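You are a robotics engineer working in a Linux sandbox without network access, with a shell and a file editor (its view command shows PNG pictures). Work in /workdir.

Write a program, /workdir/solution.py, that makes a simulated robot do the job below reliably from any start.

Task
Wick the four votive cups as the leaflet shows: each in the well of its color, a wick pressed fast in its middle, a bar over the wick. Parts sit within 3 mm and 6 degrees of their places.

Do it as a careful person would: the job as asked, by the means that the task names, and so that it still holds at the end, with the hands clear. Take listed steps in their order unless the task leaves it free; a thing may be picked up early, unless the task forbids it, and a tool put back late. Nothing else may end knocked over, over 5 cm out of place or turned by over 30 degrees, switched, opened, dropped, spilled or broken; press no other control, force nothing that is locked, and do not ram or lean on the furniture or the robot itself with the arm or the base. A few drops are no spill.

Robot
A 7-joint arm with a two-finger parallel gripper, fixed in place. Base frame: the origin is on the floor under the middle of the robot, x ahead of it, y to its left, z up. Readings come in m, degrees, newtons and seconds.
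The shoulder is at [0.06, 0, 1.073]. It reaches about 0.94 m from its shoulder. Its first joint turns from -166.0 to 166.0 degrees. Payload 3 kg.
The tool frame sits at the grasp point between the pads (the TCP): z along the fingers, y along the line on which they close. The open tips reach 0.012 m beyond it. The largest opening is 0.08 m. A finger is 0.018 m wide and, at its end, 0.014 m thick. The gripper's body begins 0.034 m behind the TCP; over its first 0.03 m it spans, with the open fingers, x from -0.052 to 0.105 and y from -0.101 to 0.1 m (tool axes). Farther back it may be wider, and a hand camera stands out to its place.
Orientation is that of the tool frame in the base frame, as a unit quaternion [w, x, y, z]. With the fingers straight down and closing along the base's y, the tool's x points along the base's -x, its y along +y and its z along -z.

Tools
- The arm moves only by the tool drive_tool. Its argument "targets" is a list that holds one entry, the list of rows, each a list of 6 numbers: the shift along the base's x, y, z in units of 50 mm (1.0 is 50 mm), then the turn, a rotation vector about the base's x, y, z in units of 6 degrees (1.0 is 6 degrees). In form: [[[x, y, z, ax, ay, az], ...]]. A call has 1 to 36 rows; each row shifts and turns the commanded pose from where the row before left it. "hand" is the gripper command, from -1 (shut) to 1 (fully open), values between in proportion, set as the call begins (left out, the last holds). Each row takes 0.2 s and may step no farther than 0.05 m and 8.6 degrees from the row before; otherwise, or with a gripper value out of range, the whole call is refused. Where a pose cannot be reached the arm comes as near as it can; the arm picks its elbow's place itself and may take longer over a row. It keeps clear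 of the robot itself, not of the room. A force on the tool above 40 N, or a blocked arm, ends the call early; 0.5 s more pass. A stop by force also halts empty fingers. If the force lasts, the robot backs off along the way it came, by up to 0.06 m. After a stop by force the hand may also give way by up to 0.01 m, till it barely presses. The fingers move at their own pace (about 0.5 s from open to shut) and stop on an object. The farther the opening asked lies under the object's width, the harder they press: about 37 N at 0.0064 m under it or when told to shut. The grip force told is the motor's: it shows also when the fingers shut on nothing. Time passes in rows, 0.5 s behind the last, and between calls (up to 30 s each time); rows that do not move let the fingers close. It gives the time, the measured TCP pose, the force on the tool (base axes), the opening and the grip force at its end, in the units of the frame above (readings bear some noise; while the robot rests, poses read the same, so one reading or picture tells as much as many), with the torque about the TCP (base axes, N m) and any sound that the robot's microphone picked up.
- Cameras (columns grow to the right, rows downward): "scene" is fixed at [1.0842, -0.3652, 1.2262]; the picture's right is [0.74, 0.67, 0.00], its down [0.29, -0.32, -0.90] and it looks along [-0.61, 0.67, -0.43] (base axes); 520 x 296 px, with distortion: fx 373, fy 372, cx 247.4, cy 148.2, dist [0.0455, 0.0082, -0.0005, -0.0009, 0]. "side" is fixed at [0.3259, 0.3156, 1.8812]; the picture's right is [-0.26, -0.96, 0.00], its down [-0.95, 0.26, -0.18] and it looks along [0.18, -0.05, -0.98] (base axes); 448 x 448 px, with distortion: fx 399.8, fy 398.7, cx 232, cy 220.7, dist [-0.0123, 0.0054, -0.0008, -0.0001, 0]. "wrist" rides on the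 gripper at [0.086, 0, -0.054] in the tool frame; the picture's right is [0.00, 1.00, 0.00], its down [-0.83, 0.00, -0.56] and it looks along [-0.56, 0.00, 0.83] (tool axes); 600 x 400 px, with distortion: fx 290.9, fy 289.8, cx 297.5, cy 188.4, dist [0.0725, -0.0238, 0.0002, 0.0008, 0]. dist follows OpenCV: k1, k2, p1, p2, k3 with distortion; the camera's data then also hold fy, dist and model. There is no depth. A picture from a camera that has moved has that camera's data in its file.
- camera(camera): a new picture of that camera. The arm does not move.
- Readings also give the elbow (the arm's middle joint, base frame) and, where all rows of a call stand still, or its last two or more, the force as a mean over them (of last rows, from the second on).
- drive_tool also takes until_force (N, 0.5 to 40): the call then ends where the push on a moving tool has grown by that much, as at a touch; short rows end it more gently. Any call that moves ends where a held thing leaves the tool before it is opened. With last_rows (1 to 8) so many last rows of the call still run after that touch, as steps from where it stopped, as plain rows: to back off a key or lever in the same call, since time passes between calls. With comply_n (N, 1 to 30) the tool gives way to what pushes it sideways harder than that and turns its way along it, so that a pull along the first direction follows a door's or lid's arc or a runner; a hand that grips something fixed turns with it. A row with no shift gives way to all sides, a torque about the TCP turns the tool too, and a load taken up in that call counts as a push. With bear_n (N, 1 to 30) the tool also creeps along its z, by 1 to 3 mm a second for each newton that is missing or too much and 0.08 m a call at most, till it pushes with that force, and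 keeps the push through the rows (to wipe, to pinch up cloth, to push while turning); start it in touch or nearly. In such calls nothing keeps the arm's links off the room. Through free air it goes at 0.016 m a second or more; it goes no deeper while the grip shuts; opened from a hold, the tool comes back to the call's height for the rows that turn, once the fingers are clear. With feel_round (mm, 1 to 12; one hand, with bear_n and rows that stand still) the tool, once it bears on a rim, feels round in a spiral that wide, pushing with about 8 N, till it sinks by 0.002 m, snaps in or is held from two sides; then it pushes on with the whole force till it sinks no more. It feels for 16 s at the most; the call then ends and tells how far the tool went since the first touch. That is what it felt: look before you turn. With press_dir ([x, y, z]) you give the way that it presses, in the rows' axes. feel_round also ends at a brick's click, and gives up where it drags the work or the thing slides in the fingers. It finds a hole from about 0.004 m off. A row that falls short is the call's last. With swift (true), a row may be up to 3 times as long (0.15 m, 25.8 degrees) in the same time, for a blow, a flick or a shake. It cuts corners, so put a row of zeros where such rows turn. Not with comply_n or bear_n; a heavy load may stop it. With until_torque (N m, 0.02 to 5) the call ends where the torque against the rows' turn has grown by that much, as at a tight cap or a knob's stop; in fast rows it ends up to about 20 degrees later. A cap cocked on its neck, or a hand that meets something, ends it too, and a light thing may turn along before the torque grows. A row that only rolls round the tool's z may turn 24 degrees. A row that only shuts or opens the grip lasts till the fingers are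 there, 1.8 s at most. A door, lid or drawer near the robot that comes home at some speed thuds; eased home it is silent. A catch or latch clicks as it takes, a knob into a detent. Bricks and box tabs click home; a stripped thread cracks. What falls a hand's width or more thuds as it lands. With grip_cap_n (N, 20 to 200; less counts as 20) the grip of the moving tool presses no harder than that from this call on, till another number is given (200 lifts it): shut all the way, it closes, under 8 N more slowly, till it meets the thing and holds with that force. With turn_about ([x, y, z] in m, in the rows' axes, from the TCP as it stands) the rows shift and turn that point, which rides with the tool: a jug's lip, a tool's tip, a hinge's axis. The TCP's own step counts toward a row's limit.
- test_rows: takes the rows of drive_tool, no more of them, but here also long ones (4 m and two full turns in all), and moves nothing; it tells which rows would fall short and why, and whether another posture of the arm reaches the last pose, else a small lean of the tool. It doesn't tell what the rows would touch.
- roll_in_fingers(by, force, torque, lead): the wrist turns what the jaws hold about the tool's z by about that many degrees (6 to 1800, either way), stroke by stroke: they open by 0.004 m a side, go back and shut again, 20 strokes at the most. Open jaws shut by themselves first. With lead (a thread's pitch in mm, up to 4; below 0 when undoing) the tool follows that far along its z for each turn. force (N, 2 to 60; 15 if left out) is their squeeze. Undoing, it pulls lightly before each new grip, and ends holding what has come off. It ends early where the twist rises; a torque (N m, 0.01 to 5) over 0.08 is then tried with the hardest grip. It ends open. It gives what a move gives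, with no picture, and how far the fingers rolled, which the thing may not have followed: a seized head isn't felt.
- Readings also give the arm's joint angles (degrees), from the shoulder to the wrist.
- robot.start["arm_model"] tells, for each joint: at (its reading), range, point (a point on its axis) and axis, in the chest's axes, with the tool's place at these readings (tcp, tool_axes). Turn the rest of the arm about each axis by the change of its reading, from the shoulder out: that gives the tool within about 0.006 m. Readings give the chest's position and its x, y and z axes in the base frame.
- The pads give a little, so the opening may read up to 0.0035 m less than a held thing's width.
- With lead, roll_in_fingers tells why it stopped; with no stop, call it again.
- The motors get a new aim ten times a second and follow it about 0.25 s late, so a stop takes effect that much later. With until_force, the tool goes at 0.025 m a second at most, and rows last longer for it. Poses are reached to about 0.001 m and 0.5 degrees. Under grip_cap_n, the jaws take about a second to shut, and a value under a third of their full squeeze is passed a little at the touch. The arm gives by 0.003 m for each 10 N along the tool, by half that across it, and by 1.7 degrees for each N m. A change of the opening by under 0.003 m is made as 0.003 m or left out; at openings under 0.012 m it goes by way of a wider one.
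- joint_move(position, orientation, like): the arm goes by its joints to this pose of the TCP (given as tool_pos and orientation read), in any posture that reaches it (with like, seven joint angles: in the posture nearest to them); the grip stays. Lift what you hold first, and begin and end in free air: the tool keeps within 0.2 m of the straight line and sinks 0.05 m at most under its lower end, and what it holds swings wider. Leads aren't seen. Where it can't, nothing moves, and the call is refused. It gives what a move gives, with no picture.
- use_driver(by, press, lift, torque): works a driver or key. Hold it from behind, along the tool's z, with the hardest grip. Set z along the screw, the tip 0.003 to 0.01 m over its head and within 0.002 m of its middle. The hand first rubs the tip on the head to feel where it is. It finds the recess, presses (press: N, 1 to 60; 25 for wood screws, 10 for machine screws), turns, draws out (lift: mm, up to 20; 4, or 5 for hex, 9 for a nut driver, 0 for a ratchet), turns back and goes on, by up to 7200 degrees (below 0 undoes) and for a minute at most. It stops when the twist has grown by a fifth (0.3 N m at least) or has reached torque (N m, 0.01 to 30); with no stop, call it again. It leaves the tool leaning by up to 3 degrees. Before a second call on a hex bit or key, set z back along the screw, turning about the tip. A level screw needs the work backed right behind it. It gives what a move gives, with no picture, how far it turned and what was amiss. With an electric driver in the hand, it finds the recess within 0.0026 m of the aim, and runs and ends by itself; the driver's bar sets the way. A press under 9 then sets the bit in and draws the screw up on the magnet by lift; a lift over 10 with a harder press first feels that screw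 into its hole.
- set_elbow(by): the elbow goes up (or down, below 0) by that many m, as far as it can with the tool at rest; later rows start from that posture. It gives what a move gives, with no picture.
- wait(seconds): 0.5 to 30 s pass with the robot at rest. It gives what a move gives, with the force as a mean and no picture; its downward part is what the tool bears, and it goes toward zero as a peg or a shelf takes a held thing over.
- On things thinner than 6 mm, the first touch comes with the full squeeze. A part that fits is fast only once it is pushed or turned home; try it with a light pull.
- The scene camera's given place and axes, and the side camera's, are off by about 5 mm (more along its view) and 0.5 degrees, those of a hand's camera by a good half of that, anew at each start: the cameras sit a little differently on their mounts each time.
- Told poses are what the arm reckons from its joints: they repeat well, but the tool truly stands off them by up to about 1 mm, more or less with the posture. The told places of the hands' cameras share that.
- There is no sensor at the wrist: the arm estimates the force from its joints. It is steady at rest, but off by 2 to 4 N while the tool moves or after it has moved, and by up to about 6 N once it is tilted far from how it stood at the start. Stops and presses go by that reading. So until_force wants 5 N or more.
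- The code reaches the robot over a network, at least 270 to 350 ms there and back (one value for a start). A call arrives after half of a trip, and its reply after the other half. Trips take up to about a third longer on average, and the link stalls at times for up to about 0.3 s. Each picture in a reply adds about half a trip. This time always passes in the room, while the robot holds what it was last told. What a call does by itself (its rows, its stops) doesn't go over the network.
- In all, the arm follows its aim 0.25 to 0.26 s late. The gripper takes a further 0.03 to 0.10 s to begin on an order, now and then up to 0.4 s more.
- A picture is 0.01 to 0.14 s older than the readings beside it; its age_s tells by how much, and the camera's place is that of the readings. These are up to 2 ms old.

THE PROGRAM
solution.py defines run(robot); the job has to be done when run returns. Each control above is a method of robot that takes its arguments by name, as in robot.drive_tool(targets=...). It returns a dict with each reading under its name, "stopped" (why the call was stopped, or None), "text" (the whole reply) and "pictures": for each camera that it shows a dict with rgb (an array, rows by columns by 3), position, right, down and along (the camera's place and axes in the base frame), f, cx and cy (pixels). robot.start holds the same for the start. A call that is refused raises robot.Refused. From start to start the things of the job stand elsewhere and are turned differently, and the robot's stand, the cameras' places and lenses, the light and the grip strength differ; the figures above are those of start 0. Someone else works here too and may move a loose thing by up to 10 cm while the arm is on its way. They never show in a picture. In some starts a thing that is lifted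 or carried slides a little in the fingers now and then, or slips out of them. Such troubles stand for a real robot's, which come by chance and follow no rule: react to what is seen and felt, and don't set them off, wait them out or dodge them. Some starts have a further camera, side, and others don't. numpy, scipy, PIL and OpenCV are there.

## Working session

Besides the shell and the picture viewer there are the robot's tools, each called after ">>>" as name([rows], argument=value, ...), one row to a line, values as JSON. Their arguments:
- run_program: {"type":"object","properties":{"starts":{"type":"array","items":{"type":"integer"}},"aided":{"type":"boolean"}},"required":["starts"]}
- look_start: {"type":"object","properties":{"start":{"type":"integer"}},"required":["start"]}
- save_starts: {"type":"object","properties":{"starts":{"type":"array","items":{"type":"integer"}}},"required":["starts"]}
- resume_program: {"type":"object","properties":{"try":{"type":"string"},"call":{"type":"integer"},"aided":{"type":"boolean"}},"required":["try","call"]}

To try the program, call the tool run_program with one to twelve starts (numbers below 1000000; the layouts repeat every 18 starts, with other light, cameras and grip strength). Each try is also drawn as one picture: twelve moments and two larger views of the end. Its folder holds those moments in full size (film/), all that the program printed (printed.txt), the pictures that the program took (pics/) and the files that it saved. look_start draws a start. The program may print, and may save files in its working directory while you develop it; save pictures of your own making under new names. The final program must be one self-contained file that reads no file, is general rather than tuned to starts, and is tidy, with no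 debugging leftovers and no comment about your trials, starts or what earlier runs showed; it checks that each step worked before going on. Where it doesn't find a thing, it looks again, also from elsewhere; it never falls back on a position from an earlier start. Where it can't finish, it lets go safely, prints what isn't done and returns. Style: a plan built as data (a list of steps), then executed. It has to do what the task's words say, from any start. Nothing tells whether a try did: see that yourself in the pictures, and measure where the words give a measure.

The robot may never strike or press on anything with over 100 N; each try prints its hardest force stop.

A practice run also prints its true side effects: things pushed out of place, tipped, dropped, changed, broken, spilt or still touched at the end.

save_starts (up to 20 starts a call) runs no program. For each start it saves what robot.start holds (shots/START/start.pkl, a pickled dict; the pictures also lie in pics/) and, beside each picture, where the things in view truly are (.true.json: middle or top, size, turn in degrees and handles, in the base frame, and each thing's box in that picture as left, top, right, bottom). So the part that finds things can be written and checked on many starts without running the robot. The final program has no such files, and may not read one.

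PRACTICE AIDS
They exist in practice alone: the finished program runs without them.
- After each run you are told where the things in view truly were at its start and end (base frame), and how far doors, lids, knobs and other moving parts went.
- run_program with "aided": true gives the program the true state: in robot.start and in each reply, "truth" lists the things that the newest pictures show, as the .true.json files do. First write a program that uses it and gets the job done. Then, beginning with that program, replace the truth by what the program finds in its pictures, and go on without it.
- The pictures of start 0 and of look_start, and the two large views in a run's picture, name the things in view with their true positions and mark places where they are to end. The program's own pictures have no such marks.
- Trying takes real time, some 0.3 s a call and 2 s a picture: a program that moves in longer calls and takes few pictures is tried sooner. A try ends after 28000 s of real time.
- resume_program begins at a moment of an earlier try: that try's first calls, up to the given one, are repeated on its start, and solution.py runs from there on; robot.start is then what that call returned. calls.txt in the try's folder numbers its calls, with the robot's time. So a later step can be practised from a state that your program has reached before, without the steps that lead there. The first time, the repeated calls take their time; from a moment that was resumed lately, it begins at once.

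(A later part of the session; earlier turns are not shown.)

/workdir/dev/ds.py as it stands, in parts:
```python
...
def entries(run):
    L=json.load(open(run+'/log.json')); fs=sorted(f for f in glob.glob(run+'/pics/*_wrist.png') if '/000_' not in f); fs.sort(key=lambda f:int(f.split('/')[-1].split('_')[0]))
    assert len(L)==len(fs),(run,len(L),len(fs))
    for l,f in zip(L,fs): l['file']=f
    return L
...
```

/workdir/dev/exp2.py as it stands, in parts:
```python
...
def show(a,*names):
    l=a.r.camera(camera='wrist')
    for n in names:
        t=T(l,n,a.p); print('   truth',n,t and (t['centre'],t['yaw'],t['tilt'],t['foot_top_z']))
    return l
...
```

View /tmp/a.png

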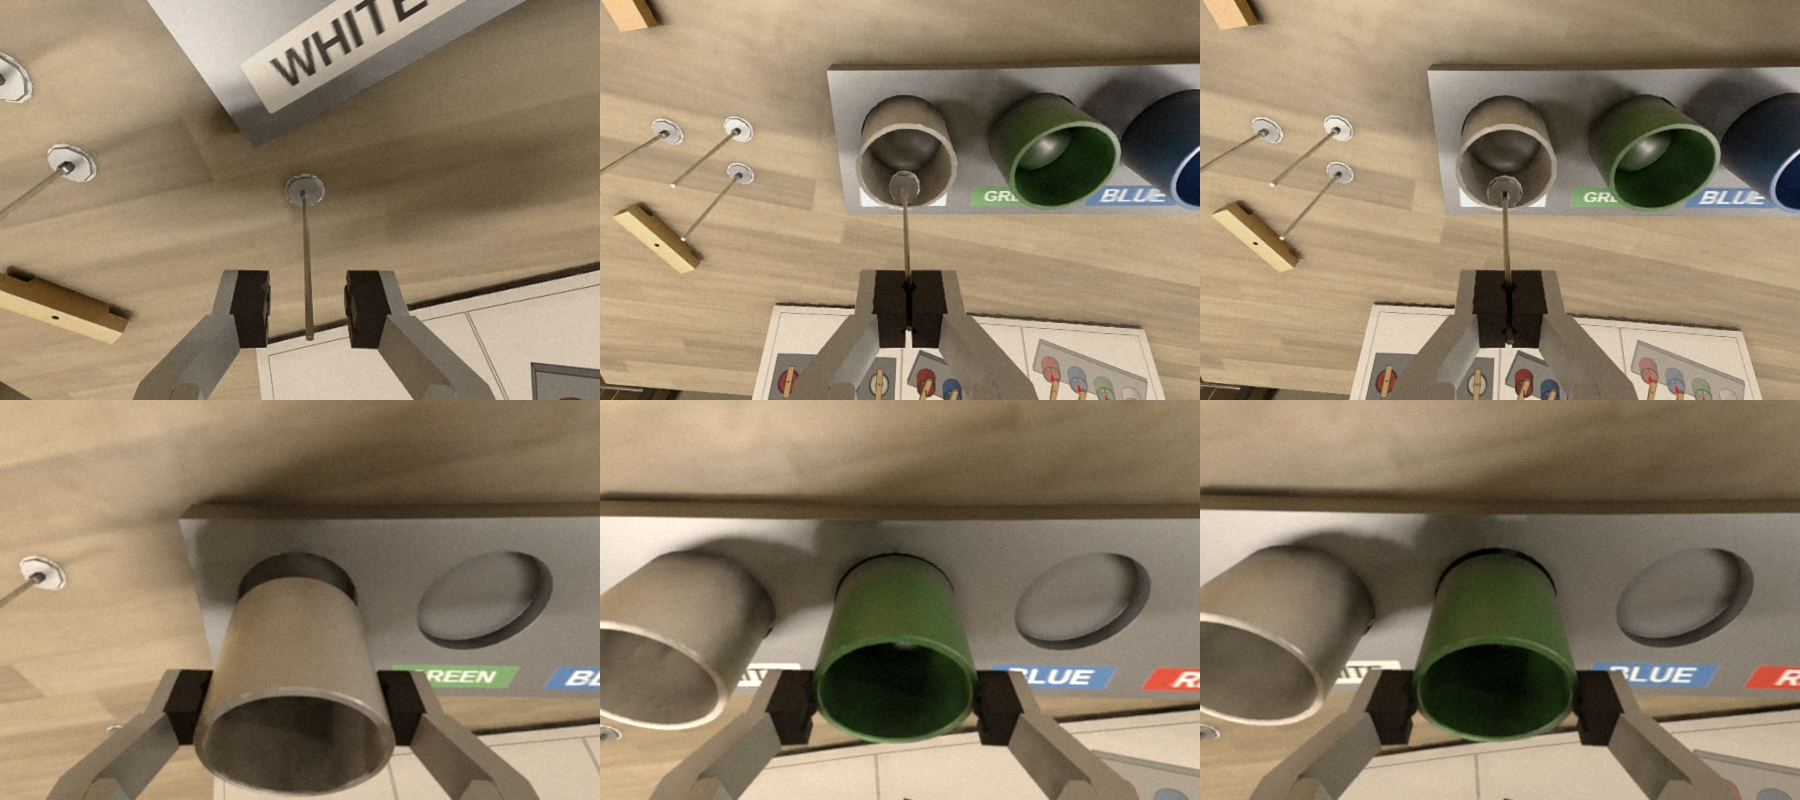

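```bash
cd /workdir && cat > dev/show.py <<'EOF'
import sys,cv2,numpy as np,glob
sys.path[:0]=['dev']; import ds
# python3 dev/show.py cols scale run/start:n ...
cols,sc=int(sys.argv[1]),float(sys.argv[2]); im=[]
for a in sys.argv[3:]:
    r,n=a.split(':'); e=min(ds.entries('runs/'+r.replace('/','_start')),key=lambda e:abs(e['n']-int(n))); i=cv2.resize(cv2.imread(e['file']),None,fx=sc,fy=sc,interpolation=cv2.INTER_AREA if sc<1 else cv2.INTER_CUBIC)
    cv2.putText(i,a,(4,14),0,0.45,(0,0,255),1); im.append(i)
im+=[im[0]*0]*(-len(im)%cols)
cv2.imwrite('/tmp/a.png',np.vstack([np.hstack(im[i:i+cols]) for i in range(0,len(im),cols)]))
EOF
python3 dev/show.py 3 1 057/227:192 057/227:198 057/227:202 057/229:175 057/229:183 057/229:187 057/225:193 057/225:199 057/225:203
```

```text
(no output)
```

View /tmp/a.png

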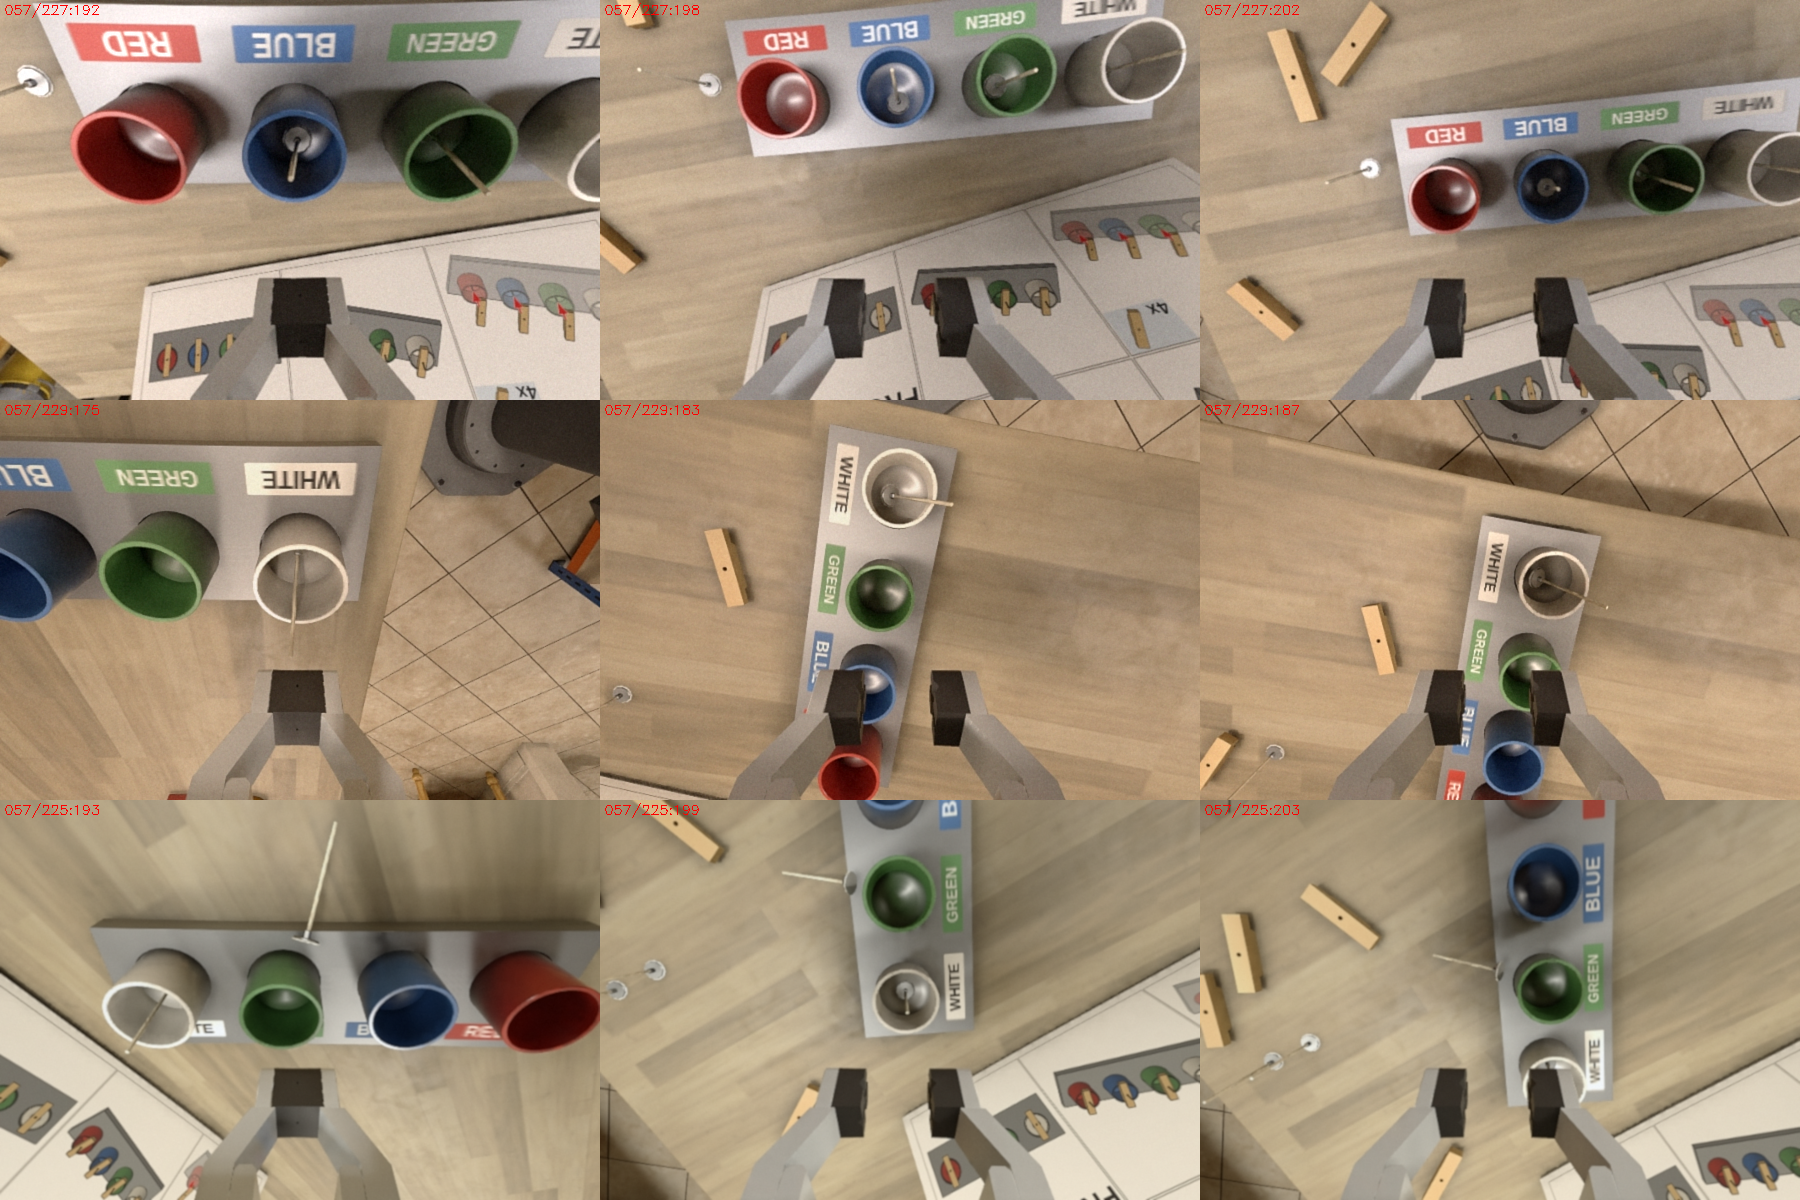

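```bash
cd /workdir && cat src/a_vision.py
```

```text
"""Wick four votive cups: seat each cup in the well of its colour, press a wick fast in it, lay a bar over the wick.

All things are found in the wrist camera's pictures, by matching their outlines. Lengths are in m, angles in degrees.
A pose is [x, y, z, yaw, lean about x, lean about y] of a cup's rim, a wick's foot, a bar's top, the plate's top or the
leaflet's foot. A shape is a pair of arrays: points on an outline and the outline's direction at each of them.
"""
import contextlib
import copy
import functools
import itertools
from dataclasses import dataclass, replace

import cv2
import numpy as np
from scipy.optimize import least_squares
from scipy.spatial import Delaunay
from scipy.spatial.transform import Rotation

# ---------------------------------------------------------------------------------------------------------- dimensions

COLOURS = ("white", "green", "blue", "red")
TABLE = 0.74
PLATE_LENGTH, PLATE_WIDTH, PLATE_TOP = 0.35, 0.11, TABLE + 0.02
SLOTS = (-0.129, -0.043, 0.043, 0.129)
WELL_ASIDE, WELL_RADIUS, WELL_FLOOR = 0.012, 0.0288, PLATE_TOP - 0.008
LABEL_ASIDE, LABEL_LENGTH, LABEL_WIDTH = -0.0371, 0.0659, 0.0185
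CUP_RADIUS, CUP_BORE, CUP_BASE, CUP_HEIGHT, CUP_FLOOR, CUP_FLANK = 0.028, 0.025, 0.026, 0.052, 0.006, 0.0485
WICK_HEIGHT, WICK_WIDTH, TAB_RADIUS = 0.075, 0.0024, 0.01
BAR_LENGTH, BAR_WIDTH, BAR_HEIGHT, BAR_BODY, HOLE_RADIUS = 0.074, 0.016, 0.014, 0.009, 0.002
PLUG_ROOT, PLUG_END, FUNNEL_RADIUS = 0.046, 0.043, 0.005
LEAFLET_WIDTH, LEAFLET_RISE = 0.42, np.array([0, 0.135, 0.265])
SEATED_RIM = WELL_FLOOR + CUP_HEIGHT
ON_TABLE = {"cup": TABLE + CUP_HEIGHT, "wick": TABLE, "bar": TABLE + BAR_HEIGHT}
IN_PLACE = {"cup": SEATED_RIM, "wick": WELL_FLOOR + CUP_FLOOR, "bar": SEATED_RIM + BAR_BODY}
MIDDLE = {"cup": -CUP_HEIGHT / 2, "wick": WICK_HEIGHT / 2, "bar": -BAR_HEIGHT / 2}
RESTING_LEANS = {"cup": (0, 90), "wick": (0, 97), "bar": (0, 90, 180)}
LEANS = {"cup": (0, 20, 35, 50, 70, 90), "wick": (0, 25, 38, 65, 75, 86, 97, 110), "bar": (0, 90, 180)}

SHOULDER = np.array([0.06, 0, 1.073])
CAMERA_PLACE = np.array([0.0862, 0, -0.0536])
CAMERA_AXES = np.array([[0, 1, 0], [-0.827, 0, -0.5622], [-0.5622, 0, 0.827]]).T
UP = np.array([0, 0, 1.0])


# ------------------------------------------------------------------------------------------------------------ geometry

def unit(angle):
    return np.array([np.cos(np.radians(angle)), np.sin(np.radians(angle)), 0])


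def bearing(vector):
    return float(np.degrees(np.arctan2(vector[1], vector[0])))


def apart(a, b):
    """Level distance between two places."""
    return float(np.hypot(a[0] - b[0], a[1] - b[1]))


def level(vector):
    return np.array([vector[0], vector[1], 0])


def wrap(angle, middle=0.0, period=360):
    return middle + (angle - middle + period / 2) % period - period / 2


def turn(vector):
    return Rotation.from_rotvec(vector, degrees=True).as_matrix()


def pose_at(place, z, yaw=0.0):
    return np.array([place[0], place[1], z, yaw, 0, 0])


def axes_of(pose):
    return Rotation.from_euler("ZYX", [pose[3], pose[5], pose[4]], degrees=True).as_matrix()


def carry(points, pose):
    return np.asarray(points) @ axes_of(pose).T + pose[:3]


def grid(xs, ys, zs):
    return np.stack(np.meshgrid(xs, ys, zs), -1).reshape(-1, 3)


def arc(radius, count, centre=(0, 0, 0), middle=0, half=180):
    angles = np.radians(middle + half * ((2 * np.arange(count) + 1) / count - 1))
    cos, sin = np.cos(angles), np.sin(angles)
    return np.stack([radius * np.c_[cos, sin, 0 * cos] + centre, np.c_[-sin, cos, 0 * cos]])


def line(start, end, count):
    start, span = np.array(start, float), np.subtract(end, start)
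    share = (np.arange(count)[:, None] + 0.5) / count
    return np.stack([start + share * span, span / np.linalg.norm(span) + 0 * share])


def join(*shapes):
    return np.concatenate(shapes, 1)


def polygon(corners, step):
    return join(*[line(a, b, round(np.linalg.norm(b - a) / step)) for a, b in zip(corners, np.roll(corners, -1, 0))])


def rectangle(length, width, step, centre=(0, 0, 0)):
    corners = np.array([(-1, -1, 0), (1, -1, 0), (1, 1, 0), (-1, 1, 0)])
    return polygon(corners * [length / 2, width / 2, 0] + centre, step)


def posed(shape, pose):
    return np.stack([carry(shape[0], pose), shape[1] @ axes_of(pose).T])


def shifted(shape, offsets):
    """The shape once for each offset."""
    return np.stack(np.broadcast_arrays(shape[0] + offsets[..., None, :], shape[1]))


PLATE_EDGES = join(rectangle(PLATE_LENGTH, PLATE_WIDTH, 0.005),
                   *[arc(WELL_RADIUS, 48, (u, WELL_ASIDE, 0)) for u in SLOTS],
                   *[rectangle(LABEL_LENGTH, LABEL_WIDTH, 0.004, (u, LABEL_ASIDE, 0)) for u in SLOTS])
RIM_EDGES = join(arc(CUP_RADIUS - 0.00015, 72), arc(CUP_BORE, 72))
TAB_EDGE = arc(TAB_RADIUS - 0.0002, 32, (0, 0, 0.001))
ROD = line([0, 0, 0.016], [0, 0, WICK_HEIGHT - 0.002], 32)
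ROD_END = line([0, 0, WICK_HEIGHT - 0.016], [0, 0, WICK_HEIGHT - 0.002], 12)
BAR_TOP = rectangle(BAR_LENGTH, BAR_WIDTH, 0.002)
BAR_PROFILE = np.array([(BAR_LENGTH / 2, BAR_WIDTH / 2, 0), (BAR_LENGTH / 2, BAR_WIDTH / 2, -BAR_BODY),
                        (PLUG_ROOT / 2, BAR_WIDTH / 2, -BAR_BODY), (PLUG_END / 2, BAR_WIDTH / 2, -BAR_HEIGHT)])
BAR_FACES = [join(BAR_TOP, arc(HOLE_RADIUS, 16)),
             polygon(np.r_[BAR_PROFILE, BAR_PROFILE[::-1] * [-1, 1, 1]], 0.002),
             join(rectangle(PLUG_END, BAR_WIDTH, 0.002, -BAR_HEIGHT * UP), arc(FUNNEL_RADIUS, 32, -BAR_HEIGHT * UP),
                  shifted(BAR_TOP[:, np.abs(BAR_TOP[0, :, 0]) > PLUG_ROOT / 2 + 0.003], -BAR_BODY * UP))]
LEAFLET_EDGES = join(line([-LEAFLET_WIDTH / 2, 0, 0], [LEAFLET_WIDTH / 2, 0, 0], 42),
                     *[line([x, 0, 0], [x, 0, 0] + LEAFLET_RISE / 2, 15) for x in (-LEAFLET_WIDTH / 2, LEAFLET_WIDTH / 2)])

SURFACES = {
    "cup": np.concatenate([arc(CUP_RADIUS, 24, (0, 0, z))[0] for z in np.linspace(-CUP_HEIGHT, 0, 4)]),
    "wick": np.r_[grid(0, 0, np.linspace(0, WICK_HEIGHT, 11)), TAB_EDGE[0, ::4]],
    "bar": np.r_[grid(np.linspace(-0.5, 0.5, 13) * BAR_LENGTH, [-BAR_WIDTH / 2, BAR_WIDTH / 2], [-BAR_BODY, 0]),
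                 grid([-PLUG_END / 2, PLUG_END / 2], [-BAR_WIDTH / 2, BAR_WIDTH / 2], -BAR_HEIGHT)],
    "plate": grid(np.linspace(-0.5, 0.5, 36) * PLATE_LENGTH, np.linspace(-0.5, 0.5, 7) * PLATE_WIDTH, 0),
    "leaflet": np.concatenate([grid(np.linspace(-0.5, 0.5, 29) * LEAFLET_WIDTH, 0, 0) + share * LEAFLET_RISE
                               for share in np.linspace(0, 1, 21)]),
}


def resting(kind, place, floor, yaw, lean, pitch=0.0):
    """The pose of a part that touches a level floor, with its middle over the place."""
    pose = np.array([0, 0, 0, yaw, lean, pitch], float)
    pose[:3] = level(place - carry(MIDDLE[kind] * UP, pose)) + (floor - carry(SURFACES[kind], pose)[:, 2].min()) * UP
    return pose


# ------------------------------------------------------------------------------------------------------------ pictures

def sample(image, pixels, border=cv2.BORDER_REPLICATE):
    """The image's values at an array of pixel places."""
    rows = np.ascontiguousarray(pixels, np.float32).reshape(-1, pixels.shape[-2], 2)
    values = cv2.remap(image, rows, None, cv2.INTER_LINEAR, borderMode=border)
    return values.reshape(pixels.shape[:-1] + image.shape[2:])


def slopes(image):
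    return cv2.Sobel(image, -1, 1, 0, scale=1 / 8), cv2.Sobel(image, -1, 0, 1, scale=1 / 8)


class View:
    """A wrist picture with its camera; mount is the camera's shift and turn from where it is told to sit."""

    def __init__(self, picture, mount, opening):
        left, _, right = np.linalg.svd(np.array([picture[key] for key in ("right", "down", "along")]).T)
        self.told_axes, self.told_place = left @ right, np.array(picture["position"], float)
        self.tool_axes = self.told_axes @ CAMERA_AXES.T
        self.tool = self.told_place - self.tool_axes @ CAMERA_PLACE
        self.focal = np.array([picture["f"], picture["fy"]])
        self.centre = np.array([picture["cx"], picture["cy"]])
        self.lens = np.array(picture["dist"], float)
        self.remount(mount)

        self.tone = cv2.GaussianBlur(np.asarray(picture["rgb"], np.float32) + 20, (0, 0), 0.7)
        self.log = np.log(self.tone)
        self.grain = 2.5 * float(np.sqrt(np.median(np.square(slopes(self.log)).sum((0, 3)))))
        self.wood = np.median(self.log[::4, ::4] - self.log[::4, ::4, 1:2], (0, 1))
        self.clear = np.ones(self.log.shape[:2], np.float32)
        pad = grid([-0.011, 0.011], [-0.001, 0.016], [-0.008, 0.0115])
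        shank = np.r_[grid([-0.011, 0.011], [0.007, 0.016], -0.006), grid([-0.014, 0.016], [0.008, 0.04], -0.05)]
        fingers = [(part + [0, opening / 2, 0]) * [1, side, 1] for part in (pad, shank) for side in (-1, 1)]
        self.clear = self.without(*[self.tool + part @ self.tool_axes.T for part in fingers]).clear

    def remount(self, mount):
        self.place = self.told_place + self.told_axes @ mount[:3]
        self.axes = self.told_axes @ turn(mount[3:])

    def unmasked(self):
        view = copy.copy(self)
        view.clear = np.ones_like(self.clear)
        return view

    def without(self, *bodies):
        """The same view with whatever these convex bodies cover left out."""
        view = copy.copy(self)
        view.clear = self.clear.copy()
        for body in bodies:
            body = body[(body - self.place) @ self.axes[:, 2] > 0.01]
            if len(body) > 2:
                hull = cv2.convexHull(self.project(body).round().astype(np.int32))
                cv2.fillConvexPoly(view.clear, hull, 0)
                cv2.polylines(view.clear, [hull], True, 0, 5)
        return view

    def project(self, points):
        local = (points - self.place) @ self.axes
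        depth = np.maximum(local[..., 2], 1e-3)
        x, y = np.clip(local[..., 0] / depth, -1.5, 1.5), np.clip(local[..., 1] / depth, -1.2, 1.2)
        k1, k2, p1, p2, k3 = self.lens
        r = x * x + y * y
        gain = 1 + r * (k1 + r * (k2 + r * k3))
        bent = [x * gain + 2 * p1 * x * y + p2 * (r + 2 * x * x), y * gain + p1 * (r + 2 * y * y) + 2 * p2 * x * y]
        return np.stack(bent, -1) * self.focal + self.centre

    def pixel(self, points):
        """The size of a pixel at these points."""
        return np.linalg.norm(points - self.place, axis=-1) / self.focal[0]

    def usable(self, pixels):
        return sample(self.clear, pixels, cv2.BORDER_CONSTANT) > 0.99

    def shows(self, points):
        return self.usable(self.project(np.atleast_2d(points)))

    def colours(self, points):
        return sample(self.log, self.project(np.atleast_2d(points)))

    def across(self, shape):
        """The shape's pixels, and the unit steps across it there."""
        pixels = self.project(shape[0])
        ahead = self.project(shape[0] + 1e-4 * shape[1]) - pixels
        return pixels, ahead[..., ::-1] * [1, -1] / (np.linalg.norm(ahead, axis=-1, keepdims=True) + 1e-12)

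    def edge_score(self, shape):
        """How much of the shape lies along edges of the picture, up to 1."""
        pixels, normal = self.across(shape)
        over, along = (np.square(sample(self.log, pixels + step) - sample(self.log, pixels - step)).sum(-1) / 2
                       for step in (0.7 * normal, 0.7 * normal[..., ::-1] * [1, -1]))
        return np.mean((over - along) / (over + along + self.grain ** 2) * self.usable(pixels), -1)

    def rod_score(self, shape):
        """How much of the shape lies along a thin stripe, up to 1."""
        pixels, normal = self.across(shape)
        step = (WICK_WIDTH / 2 / self.pixel(shape[0]) + 1.5)[..., None] * normal
        middle, left, right = (sample(self.log, pixels + side * step) for side in (0, -1, 1))
        power = np.maximum((left - middle) * (right - middle), 0).sum(-1)
        return np.mean(power / (power + self.grain ** 2) * self.usable(pixels), -1)

    def seek(self, shape, reach, width):
        """For each point the step across the shape to the nearest clear edge (or stripe that wide), and its weight."""
        pixels, normal = self.across(shape)
        steps = np.arange(-reach - 0.5, reach + 0.6, 0.5)
        ways = pixels[:, None] + steps[:, None] * normal[:, None]

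        def contrast(aside):
            near, far = (sample(self.tone, ways + ((aside + more) * normal)[:, None]) for more in (-0.6, 0.6))
            return np.linalg.norm(far - near, axis=-1)

        half = np.maximum(width / 2 / self.pixel(shape[0]), 0.9)[:, None]
        strength = np.sqrt(contrast(half) * contrast(-half)) if width else contrast(0)
        peak = (strength[:, 1:-1] >= strength[:, :-2]) & (strength[:, 1:-1] >= strength[:, 2:])
        best = np.argmax(peak * strength[:, 1:-1] * np.exp(-(steps[1:-1] / reach) ** 2), 1)
        each = np.arange(len(best))
        before, top, after = (strength[each, best + i] for i in range(3))
        found, usable = peak[each, best], self.usable(pixels)
        shift = steps[best + 1] + found * 0.25 * (before - after) / np.minimum(before - 2 * top + after, -1e-9)
        noise = 0.7 * self.grain * sample(self.tone, pixels).mean(-1)
        return pixels, normal, shift, found * usable * top ** 2 / (top ** 2 + noise ** 2), usable


class Overhead:
    """A view redrawn as from straight above, true to scale for things at the height z."""

    def __init__(self, view, z):
        height = view.place[2] - z
        self.pitch = height / view.focal[0]
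        spread = np.array(view.clear.shape[::-1]) / 2 / view.focal
        rays = grid([-spread[0], 0, spread[0]], [-spread[1], 0, spread[1]], 1) @ view.axes.T
        corners = view.place + height * np.clip(rays / np.maximum(-rays[:, 2:], 0.1), -1.5, 1.5)
        self.origin = np.array([*corners.min(0)[:2], z])
        xs, ys = (np.arange(self.origin[i], corners[:, i].max(), self.pitch) for i in (0, 1))
        pixels = view.project(np.stack(np.broadcast_arrays(xs, ys[:, None], z), -1))
        self.log, self.clear, self.grain = sample(view.log, pixels), view.usable(pixels), view.grain

    def place(self, column, row):
        return self.origin + self.pitch * np.array([column, row, 0])

    def index(self, place):
        return tuple(np.round((place - self.origin)[1::-1] / self.pitch).astype(int))

    def blur(self, image, size):
        return cv2.GaussianBlur(image, (0, 0), size / self.pitch)

    def match(self, shape):
        """The edge score of a level shape, for every place."""
        gx, gy = slopes(self.log)
        weight = self.clear / ((gx * gx + gy * gy).sum(-1) + self.grain ** 2)
        columns, rows = np.round(shape[0, :, :2] / self.pitch).astype(int).T
        half = max(np.abs(columns).max(), np.abs(rows).max())
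        double = 2 * np.arctan2(shape[1, :, 0], -shape[1, :, 1])
        score = 0
        for field, part in ((gx * gx - gy * gy, np.cos(double)), (2 * gx * gy, np.sin(double))):
            kernel = np.zeros((2 * half + 1, 2 * half + 1), np.float32)
            np.add.at(kernel, (rows + half, columns + half), part / len(part))
< truncated lines 315-358 >
... (0.3 * reach)) ** 2) ** 2
            step = np.linalg.solve(rates.T @ (rates * trust[:, None]) + identity, rates.T @ (trust * shift) - change)
        change += step
    fitting = np.sum(weight * (np.abs(shift - rates @ step) < 0.8))
    return guess + change * spread, float(fitting / max(usable.sum(), 0.3 * len(usable)))


# ------------------------------------------------------------------------------------------------------ finding things

@dataclass(eq=False)
class Part:
    kind: str
    pose: np.ndarray
    score: float = 1.0
    colour: str = None
    seen_from: float = np.inf
    misses: int = 0
    doubtful: bool = False

    def surface(self):
        return carry(SURFACES[self.kind], self.pose)

    @property
    def middle(self):
        return carry(MIDDLE.get(self.kind, 0) * UP, self.pose)

    @property
    def floor(self):
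        return float(self.surface()[:, 2].min())

    @property
    def lean(self):
        return min(LEANS[self.kind], key=lambda lean: abs(lean - self.pose[4]))

    @property
    def pitched(self):
        return self.kind == "bar" and abs(self.pose[5]) > 7

    @property
    def standing(self):
        return not self.lean and not self.pitched and self.floor < TABLE + 0.005


def colour_name(log):
    red, green, blue = log
    if red - green > 0.45 and green - blue < 0.45:
        return "red"
    if green - red > 0.05 and green - blue > 0.2:
        return "green"
    if blue - red > 0.12:
        return "blue"
    if abs(red - green) < 0.25 and green - blue < 0.38:
        return "white"
    return None


def find_cups(view):
    overhead = Overhead(view, ON_TABLE["cup"])
    found = overhead.peaks(overhead.match(join(arc(CUP_RADIUS, 150), arc(CUP_BORE - 0.0003, 150))), 0.72, 0.02, 12)
    cups = [Part("cup", pose_at(place, place[2]), score,
                 colour_name(np.median(view.colours(arc(CUP_BORE - 0.003, 40, place)[0]), 0))) for place, score in found]
    return [cup for cup in cups if cup.colour]


def find_wicks(view):
    """Wicks show as grey discs on the yellower wood, each with a rod rising from its middle."""
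    overhead = Overhead(view, TABLE + 0.001)
    blueness = overhead.log[..., 2] - overhead.log[..., 0]
    nudges = 0.8 * overhead.pitch * grid(range(-2, 3), range(-2, 3), 0)
    wicks = []
    for place, _ in overhead.peaks(overhead.blur(blueness, 0.005) - overhead.blur(blueness, 0.014), 0.015, 0.012, 120):
        inner, outer = (view.colours(arc(radius, 24, place)[0]) for radius in (0.006, 0.015))
        steps = (inner - outer) @ [-1, 0, 1]
        step = np.median(steps)
        tab, ground = (np.median(ring - ring[:, 1:2], 0) for ring in (inner, outer))
        glare = np.median(outer[:, 1]) > np.log(255)
        on_wood = step > 0.09 and np.abs(ground - view.wood).max() < 0.12
        if not (glare or on_wood) or step > 0.4 or np.abs(tab - [0.04, 0, -0.06]).max() > 0.12:
            continue
        spots = level(place) + TABLE * UP + nudges
        disc, rod = view.edge_score(shifted(TAB_EDGE, spots)), view.rod_score(shifted(ROD, spots))
        best = np.argmax(disc + rod)
        even = np.mean(np.abs(steps - step) < 0.35 * step)
        score = max(0.4 * disc[best] + 0.4 * even + 0.2 * rod[best], glare * (0.4 * disc[best] + 0.6 * rod[best]))
        if score > 0.6:
            wicks.append(Part("wick", pose_at(spots[best], TABLE), float(score)))
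    return wicks


def find_bars(view):
    """Bars show as oblongs round a dark dot."""
    overhead = Overhead(view, ON_TABLE["bar"])
    red = overhead.log[..., 0]
    dots = (overhead.blur(red, 0.004) - overhead.blur(red, 0.001)) * (overhead.blur(red - overhead.log[..., 2], 0.005) > 0.08)
    yaws = np.arange(0, 180, 2.0)
    outlines = np.stack([posed(BAR_TOP[:, ::2], pose_at([0, 0], 0, yaw)) for yaw in yaws], 1)
    bars = []
    for place, _ in overhead.peaks(dots, 0.04, 0.006, 400):
        if np.percentile(view.colours(arc(0.0055, 12, place)[0])[:, 0], 20) - view.colours(place)[0, 0] > 0.06:
            scores = view.edge_score(shifted(outlines, place))
            if scores.max() > 0.68:
                bars.append(Part("bar", pose_at(place, place[2], yaws[scores.argmax()]), float(scores.max())))
    return bars


def find_plate(view):
    """The plate's likeliest pose, from pairs of coloured labels, and its score."""
    overhead = Overhead(view, PLATE_TOP)
    red, green, blue = np.moveaxis(overhead.log, -1, 0)
    labels = []
    for vivid in (red - green > 0.35, np.minimum(green - red, green - blue) > 0.02, blue - red > 0.03):
        mask = cv2.morphologyEx((vivid & overhead.clear).astype(np.uint8), cv2.MORPH_CLOSE, np.ones((5, 5), np.uint8))
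        for outline in cv2.findContours(mask, cv2.RETR_EXTERNAL, cv2.CHAIN_APPROX_SIMPLE)[0]:
            middle, size, _ = cv2.minAreaRect(outline)
            if np.all(np.abs(np.sort(size) * overhead.pitch - [LABEL_WIDTH, LABEL_LENGTH]) < [0.008, 0.012]):
                labels.append(overhead.place(*middle))
    poses = []
    for first in labels:
        for second in labels:
            gaps, yaw = apart(first, second) / (SLOTS[1] - SLOTS[0]), bearing(second - first)
            if round(gaps) in (1, 2, 3) and abs(gaps - round(gaps)) < 0.08:
                poses += [pose_at(first - u * unit(yaw) - LABEL_ASIDE * unit(yaw + 90), PLATE_TOP, yaw)
                          for u in SLOTS[:-round(gaps)]]
    scored = [(pose, float(view.edge_score(posed(PLATE_EDGES, pose)))) for pose in poses]
    return max(scored, key=lambda found: found[1], default=(None, 0.0))


def read_labels(views, plate):
    """Which colour belongs to which slot of the plate."""
    slots = {}
    for u in SLOTS:
        patch = carry(grid(u + np.linspace(-0.03, 0.03, 21), LABEL_ASIDE + np.array([-0.007, 0.007]), 0), plate)
        names = [colour_name(np.median(view.colours(patch), 0)) for view in views if view.shows(patch).all()]
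        slots[max(COLOURS, key=lambda name: names.count(name) * (1 if name == "white" else 3))] = u
    return slots


def find_leaflet(views, plate):
    """The leaflet's pose, from the long line behind the plate where the wood gives way to paper, and its score."""
    along, back = np.arange(-0.55, 0.55, 0.01), np.arange(0.04, 0.5, 0.004)
    blueness = [view.log[..., 2] - view.log[..., 0] for view in views]
    best = (None, 0.0)
    for yaw in bearing(plate - np.r_[SHOULDER, 0, 0, 0]) - 90 + np.arange(-45, 46, 1.5):
        behind = unit(yaw + 90)
        points = level(plate) + TABLE * UP + along[:, None] * unit(yaw) + back[:, None, None] * behind
        paler = seen = 0
        for view, blue in zip(views, blueness):
            near, far = view.project(points - 0.006 * behind), view.project(points + 0.006 * behind)
            usable = view.usable(near) & view.usable(far)
            paler = paler + usable * np.clip((sample(blue, far) - sample(blue, near)) / 0.08, -1, 1)
            seen = seen + usable
        local = np.abs((points - plate[:3]) @ axes_of(plate))
        off_plate = (local[..., 0] > PLATE_LENGTH / 2 + 0.015) | (local[..., 1] > PLATE_WIDTH / 2 + 0.015)
        scores = (off_plate * paler / np.maximum(seen, 1)).astype(np.float32)
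        scores = cv2.GaussianBlur(cv2.blur(scores, (41, 1), borderType=cv2.BORDER_CONSTANT), (3, 3), 0)
        if scores.max() > best[1]:
            best = pose_at(points.reshape(-1, 3)[scores.argmax()], TABLE, yaw), float(scores.max())
    return best


# ---------------------------------------------------------------------------------------------------- measuring things

def outline(kind, view, pose):
    """What a thing at this pose shows to the view, as terms for fit."""
    if kind == "wick":
        return [(view, posed(TAB_EDGE, pose), 0), (view, posed(ROD, pose), WICK_WIDTH)]
    if kind == "bar":
        return [(view, posed(BAR_FACES[round(pose[4] / 90)], pose), 0)]
    if kind in ("rim", "plate"):
        return [(view, posed(RIM_EDGES if kind == "rim" else PLATE_EDGES, pose), 0)]
    eye = (view.place - pose[:3]) @ axes_of(pose)
    front, half = bearing(eye), np.degrees(np.arccos(min(CUP_RADIUS / np.hypot(eye[0], eye[1]), 0.99)))
    foot = arc(CUP_RADIUS, 32, -CUP_FLANK * UP, front, 0.8 * half)
    if kind == "held cup":
        sides = [arc(CUP_RADIUS - 0.0003, 12, middle=front + side * 82, half=22) for side in (-1, 1)]
        return [(view.unmasked(), posed(join(foot, arc(CUP_BORE, 48, middle=front, half=105), *sides), pose), 0)]
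    flanks = [CUP_RADIUS * unit(front + side * half) for side in (-1, 1)]
    if pose[4] < 45:
        return [(view, posed(join(foot, RIM_EDGES, *[line(x - 0.046 * UP, x - 0.012 * UP, 12) for x in flanks]), pose), 0)]
    base = -CUP_HEIGHT * UP
    near_end = RIM_EDGES[:, ::3] if eye[2] > MIDDLE["cup"] else arc(CUP_BASE, 48, base)
    return [(view, posed(join(near_end, arc(CUP_RADIUS, 24, middle=front, half=half), arc(CUP_BASE, 24, base, front, half),
                              *[line(x - 0.046 * UP, x, 24) for x in flanks]), pose), 0)]


def measure(kind, views, guesses, spread, search=(0.004, 0.004, 0), reaches=CLOSE_REACHES):
    """A thing's exact pose near one of the guesses, and how well it fits; search spans the tool's level x, y and up."""
    def model(pose):
        return [term for view in views for term in outline(kind, view, pose)]

    views, found = np.atleast_1d(views), []
    heading = bearing(views[0].tool_axes[:, 1]) - 90
    for guess in np.atleast_2d(guesses):
        step = 1.5 * views[0].pixel(guess[:3])
        offsets = grid(*[step * np.arange(-(span // step), span // step + 1) for span in search]) @ turn([0, 0, heading]).T
        scores = -np.linalg.norm(offsets, axis=1) * 5
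        for view, shape, width in model(guess):
            scores += (view.rod_score if width else view.edge_score)(shifted(shape[:, ::2], offsets))
        found.append((scores.max(), guess + np.r_[offsets[scores.argmax()], 0, 0, 0]))
    likeliest = sorted(found, key=lambda pair: -pair[0])[:3]
    return max((fit(model, guess, spread, reaches) for _, guess in likeliest), key=lambda pair: pair[1])


def calibrate(views, plate):
    """The camera's mount and the plate's pose that make all views of the plate agree, and how well they do."""
    def model(values):
        for view in views:
            view.remount(values[:6])
        return [(view, posed(PLATE_EDGES, values[6:]), 0) for view in views]

    def misses(change):
        pixels = [view.project(shape[0]) for view, shape, _ in model(guess + change * spread)]
        return np.r_[np.concatenate([(now - mark)[view.usable(mark)][::8].ravel()
                                     for view, now, mark in zip(views, pixels, marks)]), change]

    guess = np.r_[np.zeros(6), plate]
    spread = np.array([0.004] * 3 + [0.4] * 3 + [0.005, 0.005, 0, 1, 0, 0])
    alone = [measure("plate", view, plate, [0.005, 0.005, 0.005, 1, 0.5, 0.5], (0.022, 0.022, 0), (6, 4, 3, 2, 2))[0]
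             for view, _, _ in model(guess)]
    marks = [view.project(carry(PLATE_EDGES[0], pose)) for view, pose in zip(views, alone)]
    rough = guess + least_squares(misses, np.zeros(12), loss="cauchy").x * spread
    values, quality = fit(model, rough, spread, (4, 3, 2, 1.5, 1.5, 1.5))
    return values[:6], values[6:], quality


def wick_swing(view, stance):
    """How far a held wick has swung about the line on which the fingers close, by where its tab shows."""
    def score(swing):
        pose = np.r_[stance[:4], 0, swing]
        spots = grid(0, [-0.0007, 0, 0.0007], -np.arange(0.065, 0.0721, 0.0007)) @ axes_of(pose).T
        return view.edge_score(shifted(posed(TAB_EDGE, pose), spots)).max()

    return max(range(-36, 37), key=score)


def has_risen(rim, before, after):
    """Whether the cup with this rim is higher in the later view, by what its pixels match best."""
    radii = np.linspace(CUP_BORE - 0.001, CUP_RADIUS + 0.001, 6)
    points = np.concatenate([arc(radius, 90, rim[:3])[0] for radius in radii])
    points = points[before.shows(points) & after.shows(points)]
    shifts = grid(*[np.linspace(-0.002, 0.002, 9)] * 2, np.linspace(-0.001, 0.005, 13))
    misfit = np.abs(after.colours(points + shifts[:, None]) - before.colours(points)).mean((1, 2))
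    return bool(misfit[shifts[:, 2] < 0.0007].min() > 1.15 * misfit[shifts[:, 2] > 0.0013].min())


# ----------------------------------------------------------------------------------------------- things that have fallen

STRIPS = {"cup": (0.045, 2 * CUP_RADIUS), "wick": (WICK_HEIGHT - 0.005, WICK_WIDTH), "bar": (BAR_LENGTH, BAR_HEIGHT)}
STRIP_TWISTS = {"cup": range(0, 360, 15), "wick": (-2, 2, 178, 182), "bar": (-2, 2, 178, 182)}
TINTS = {"wick": (0, 0, 1), "bar": (2, 0, -1), "white": (-1, 0, 1.3), "green": (-1, 1, 0), "blue": (-1, 0, 1),
         "red": (1, -1, 0)}
FLOORS = {"cup": (TABLE, PLATE_TOP, WELL_FLOOR), "wick": (TABLE, PLATE_TOP, SEATED_RIM),
          "bar": (TABLE, PLATE_TOP, SEATED_RIM - 0.002)}
FALLEN = [0.003, 0.003, 0.0005, 4, 0.3, 0]


def find_strips(view, kind, colour):
    """Where such parts may be lying, any way up: they show as strips of their own tint."""
    overhead = Overhead(view, TABLE + {"cup": CUP_RADIUS, "wick": 0.005, "bar": 0.012}[kind])
    scores, yaws = overhead.strips(TINTS[colour or kind], *STRIPS[kind])
    parts = []
    for place, clearness in overhead.peaks(scores, 0.25, 0.02, 20):
        shade = np.median(view.colours(arc(STRIPS[kind][1] / 4, 24, place)[0]), 0)
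        if 0.3 < apart(place, SHOULDER) < 0.92 and colour_name(shade) in ([colour] if colour else ["white", None]):
            yaw = yaws[overhead.index(place)] + 90 * (kind == "wick")
            parts.append(Part(kind, resting(kind, place, TABLE, yaw, RESTING_LEANS[kind][1]), clearness, colour))
    return parts


def recognise(kind, views, sightings, floors):
    """How a part rests near one of these sightings, flat on one of the floors or propped up, and how well that fits."""
    pitches, found = (0, -17, 17) if kind == "bar" else (0,), []
    for lean in LEANS[kind]:
        twists, span = (STRIP_TWISTS[kind], 0.009) if lean or kind == "bar" else ((0,), 0.018)
        guesses = [resting(kind, seen.middle, floor, seen.pose[3] + twist, lean, pitch)
                   for seen, floor, twist, pitch in itertools.product(sightings, floors, twists, pitches)]
        pose, quality = measure(kind, views, guesses, [0.003, 0.003, 0.005, 4, 4, 5 * (kind == "bar")], (span, span, 0))
        found.append(Part(kind, pose, quality + (0.12 if lean == 180 else 0)))  # an underside has faint edges
    best = max(found, key=lambda part: part.score)
    for lean, floor in itertools.product(RESTING_LEANS[kind], floors):
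        flat = resting(kind, best.middle, floor, best.pose[3], lean)
        if np.abs(carry(SURFACES[kind], flat) - best.surface()).max() < 0.004:
            return measure(kind, views, flat, FALLEN if lean else np.multiply(FALLEN, [1, 1, 1, 1, 0, 0]))[0], best.score
    return best.pose, best.score
```

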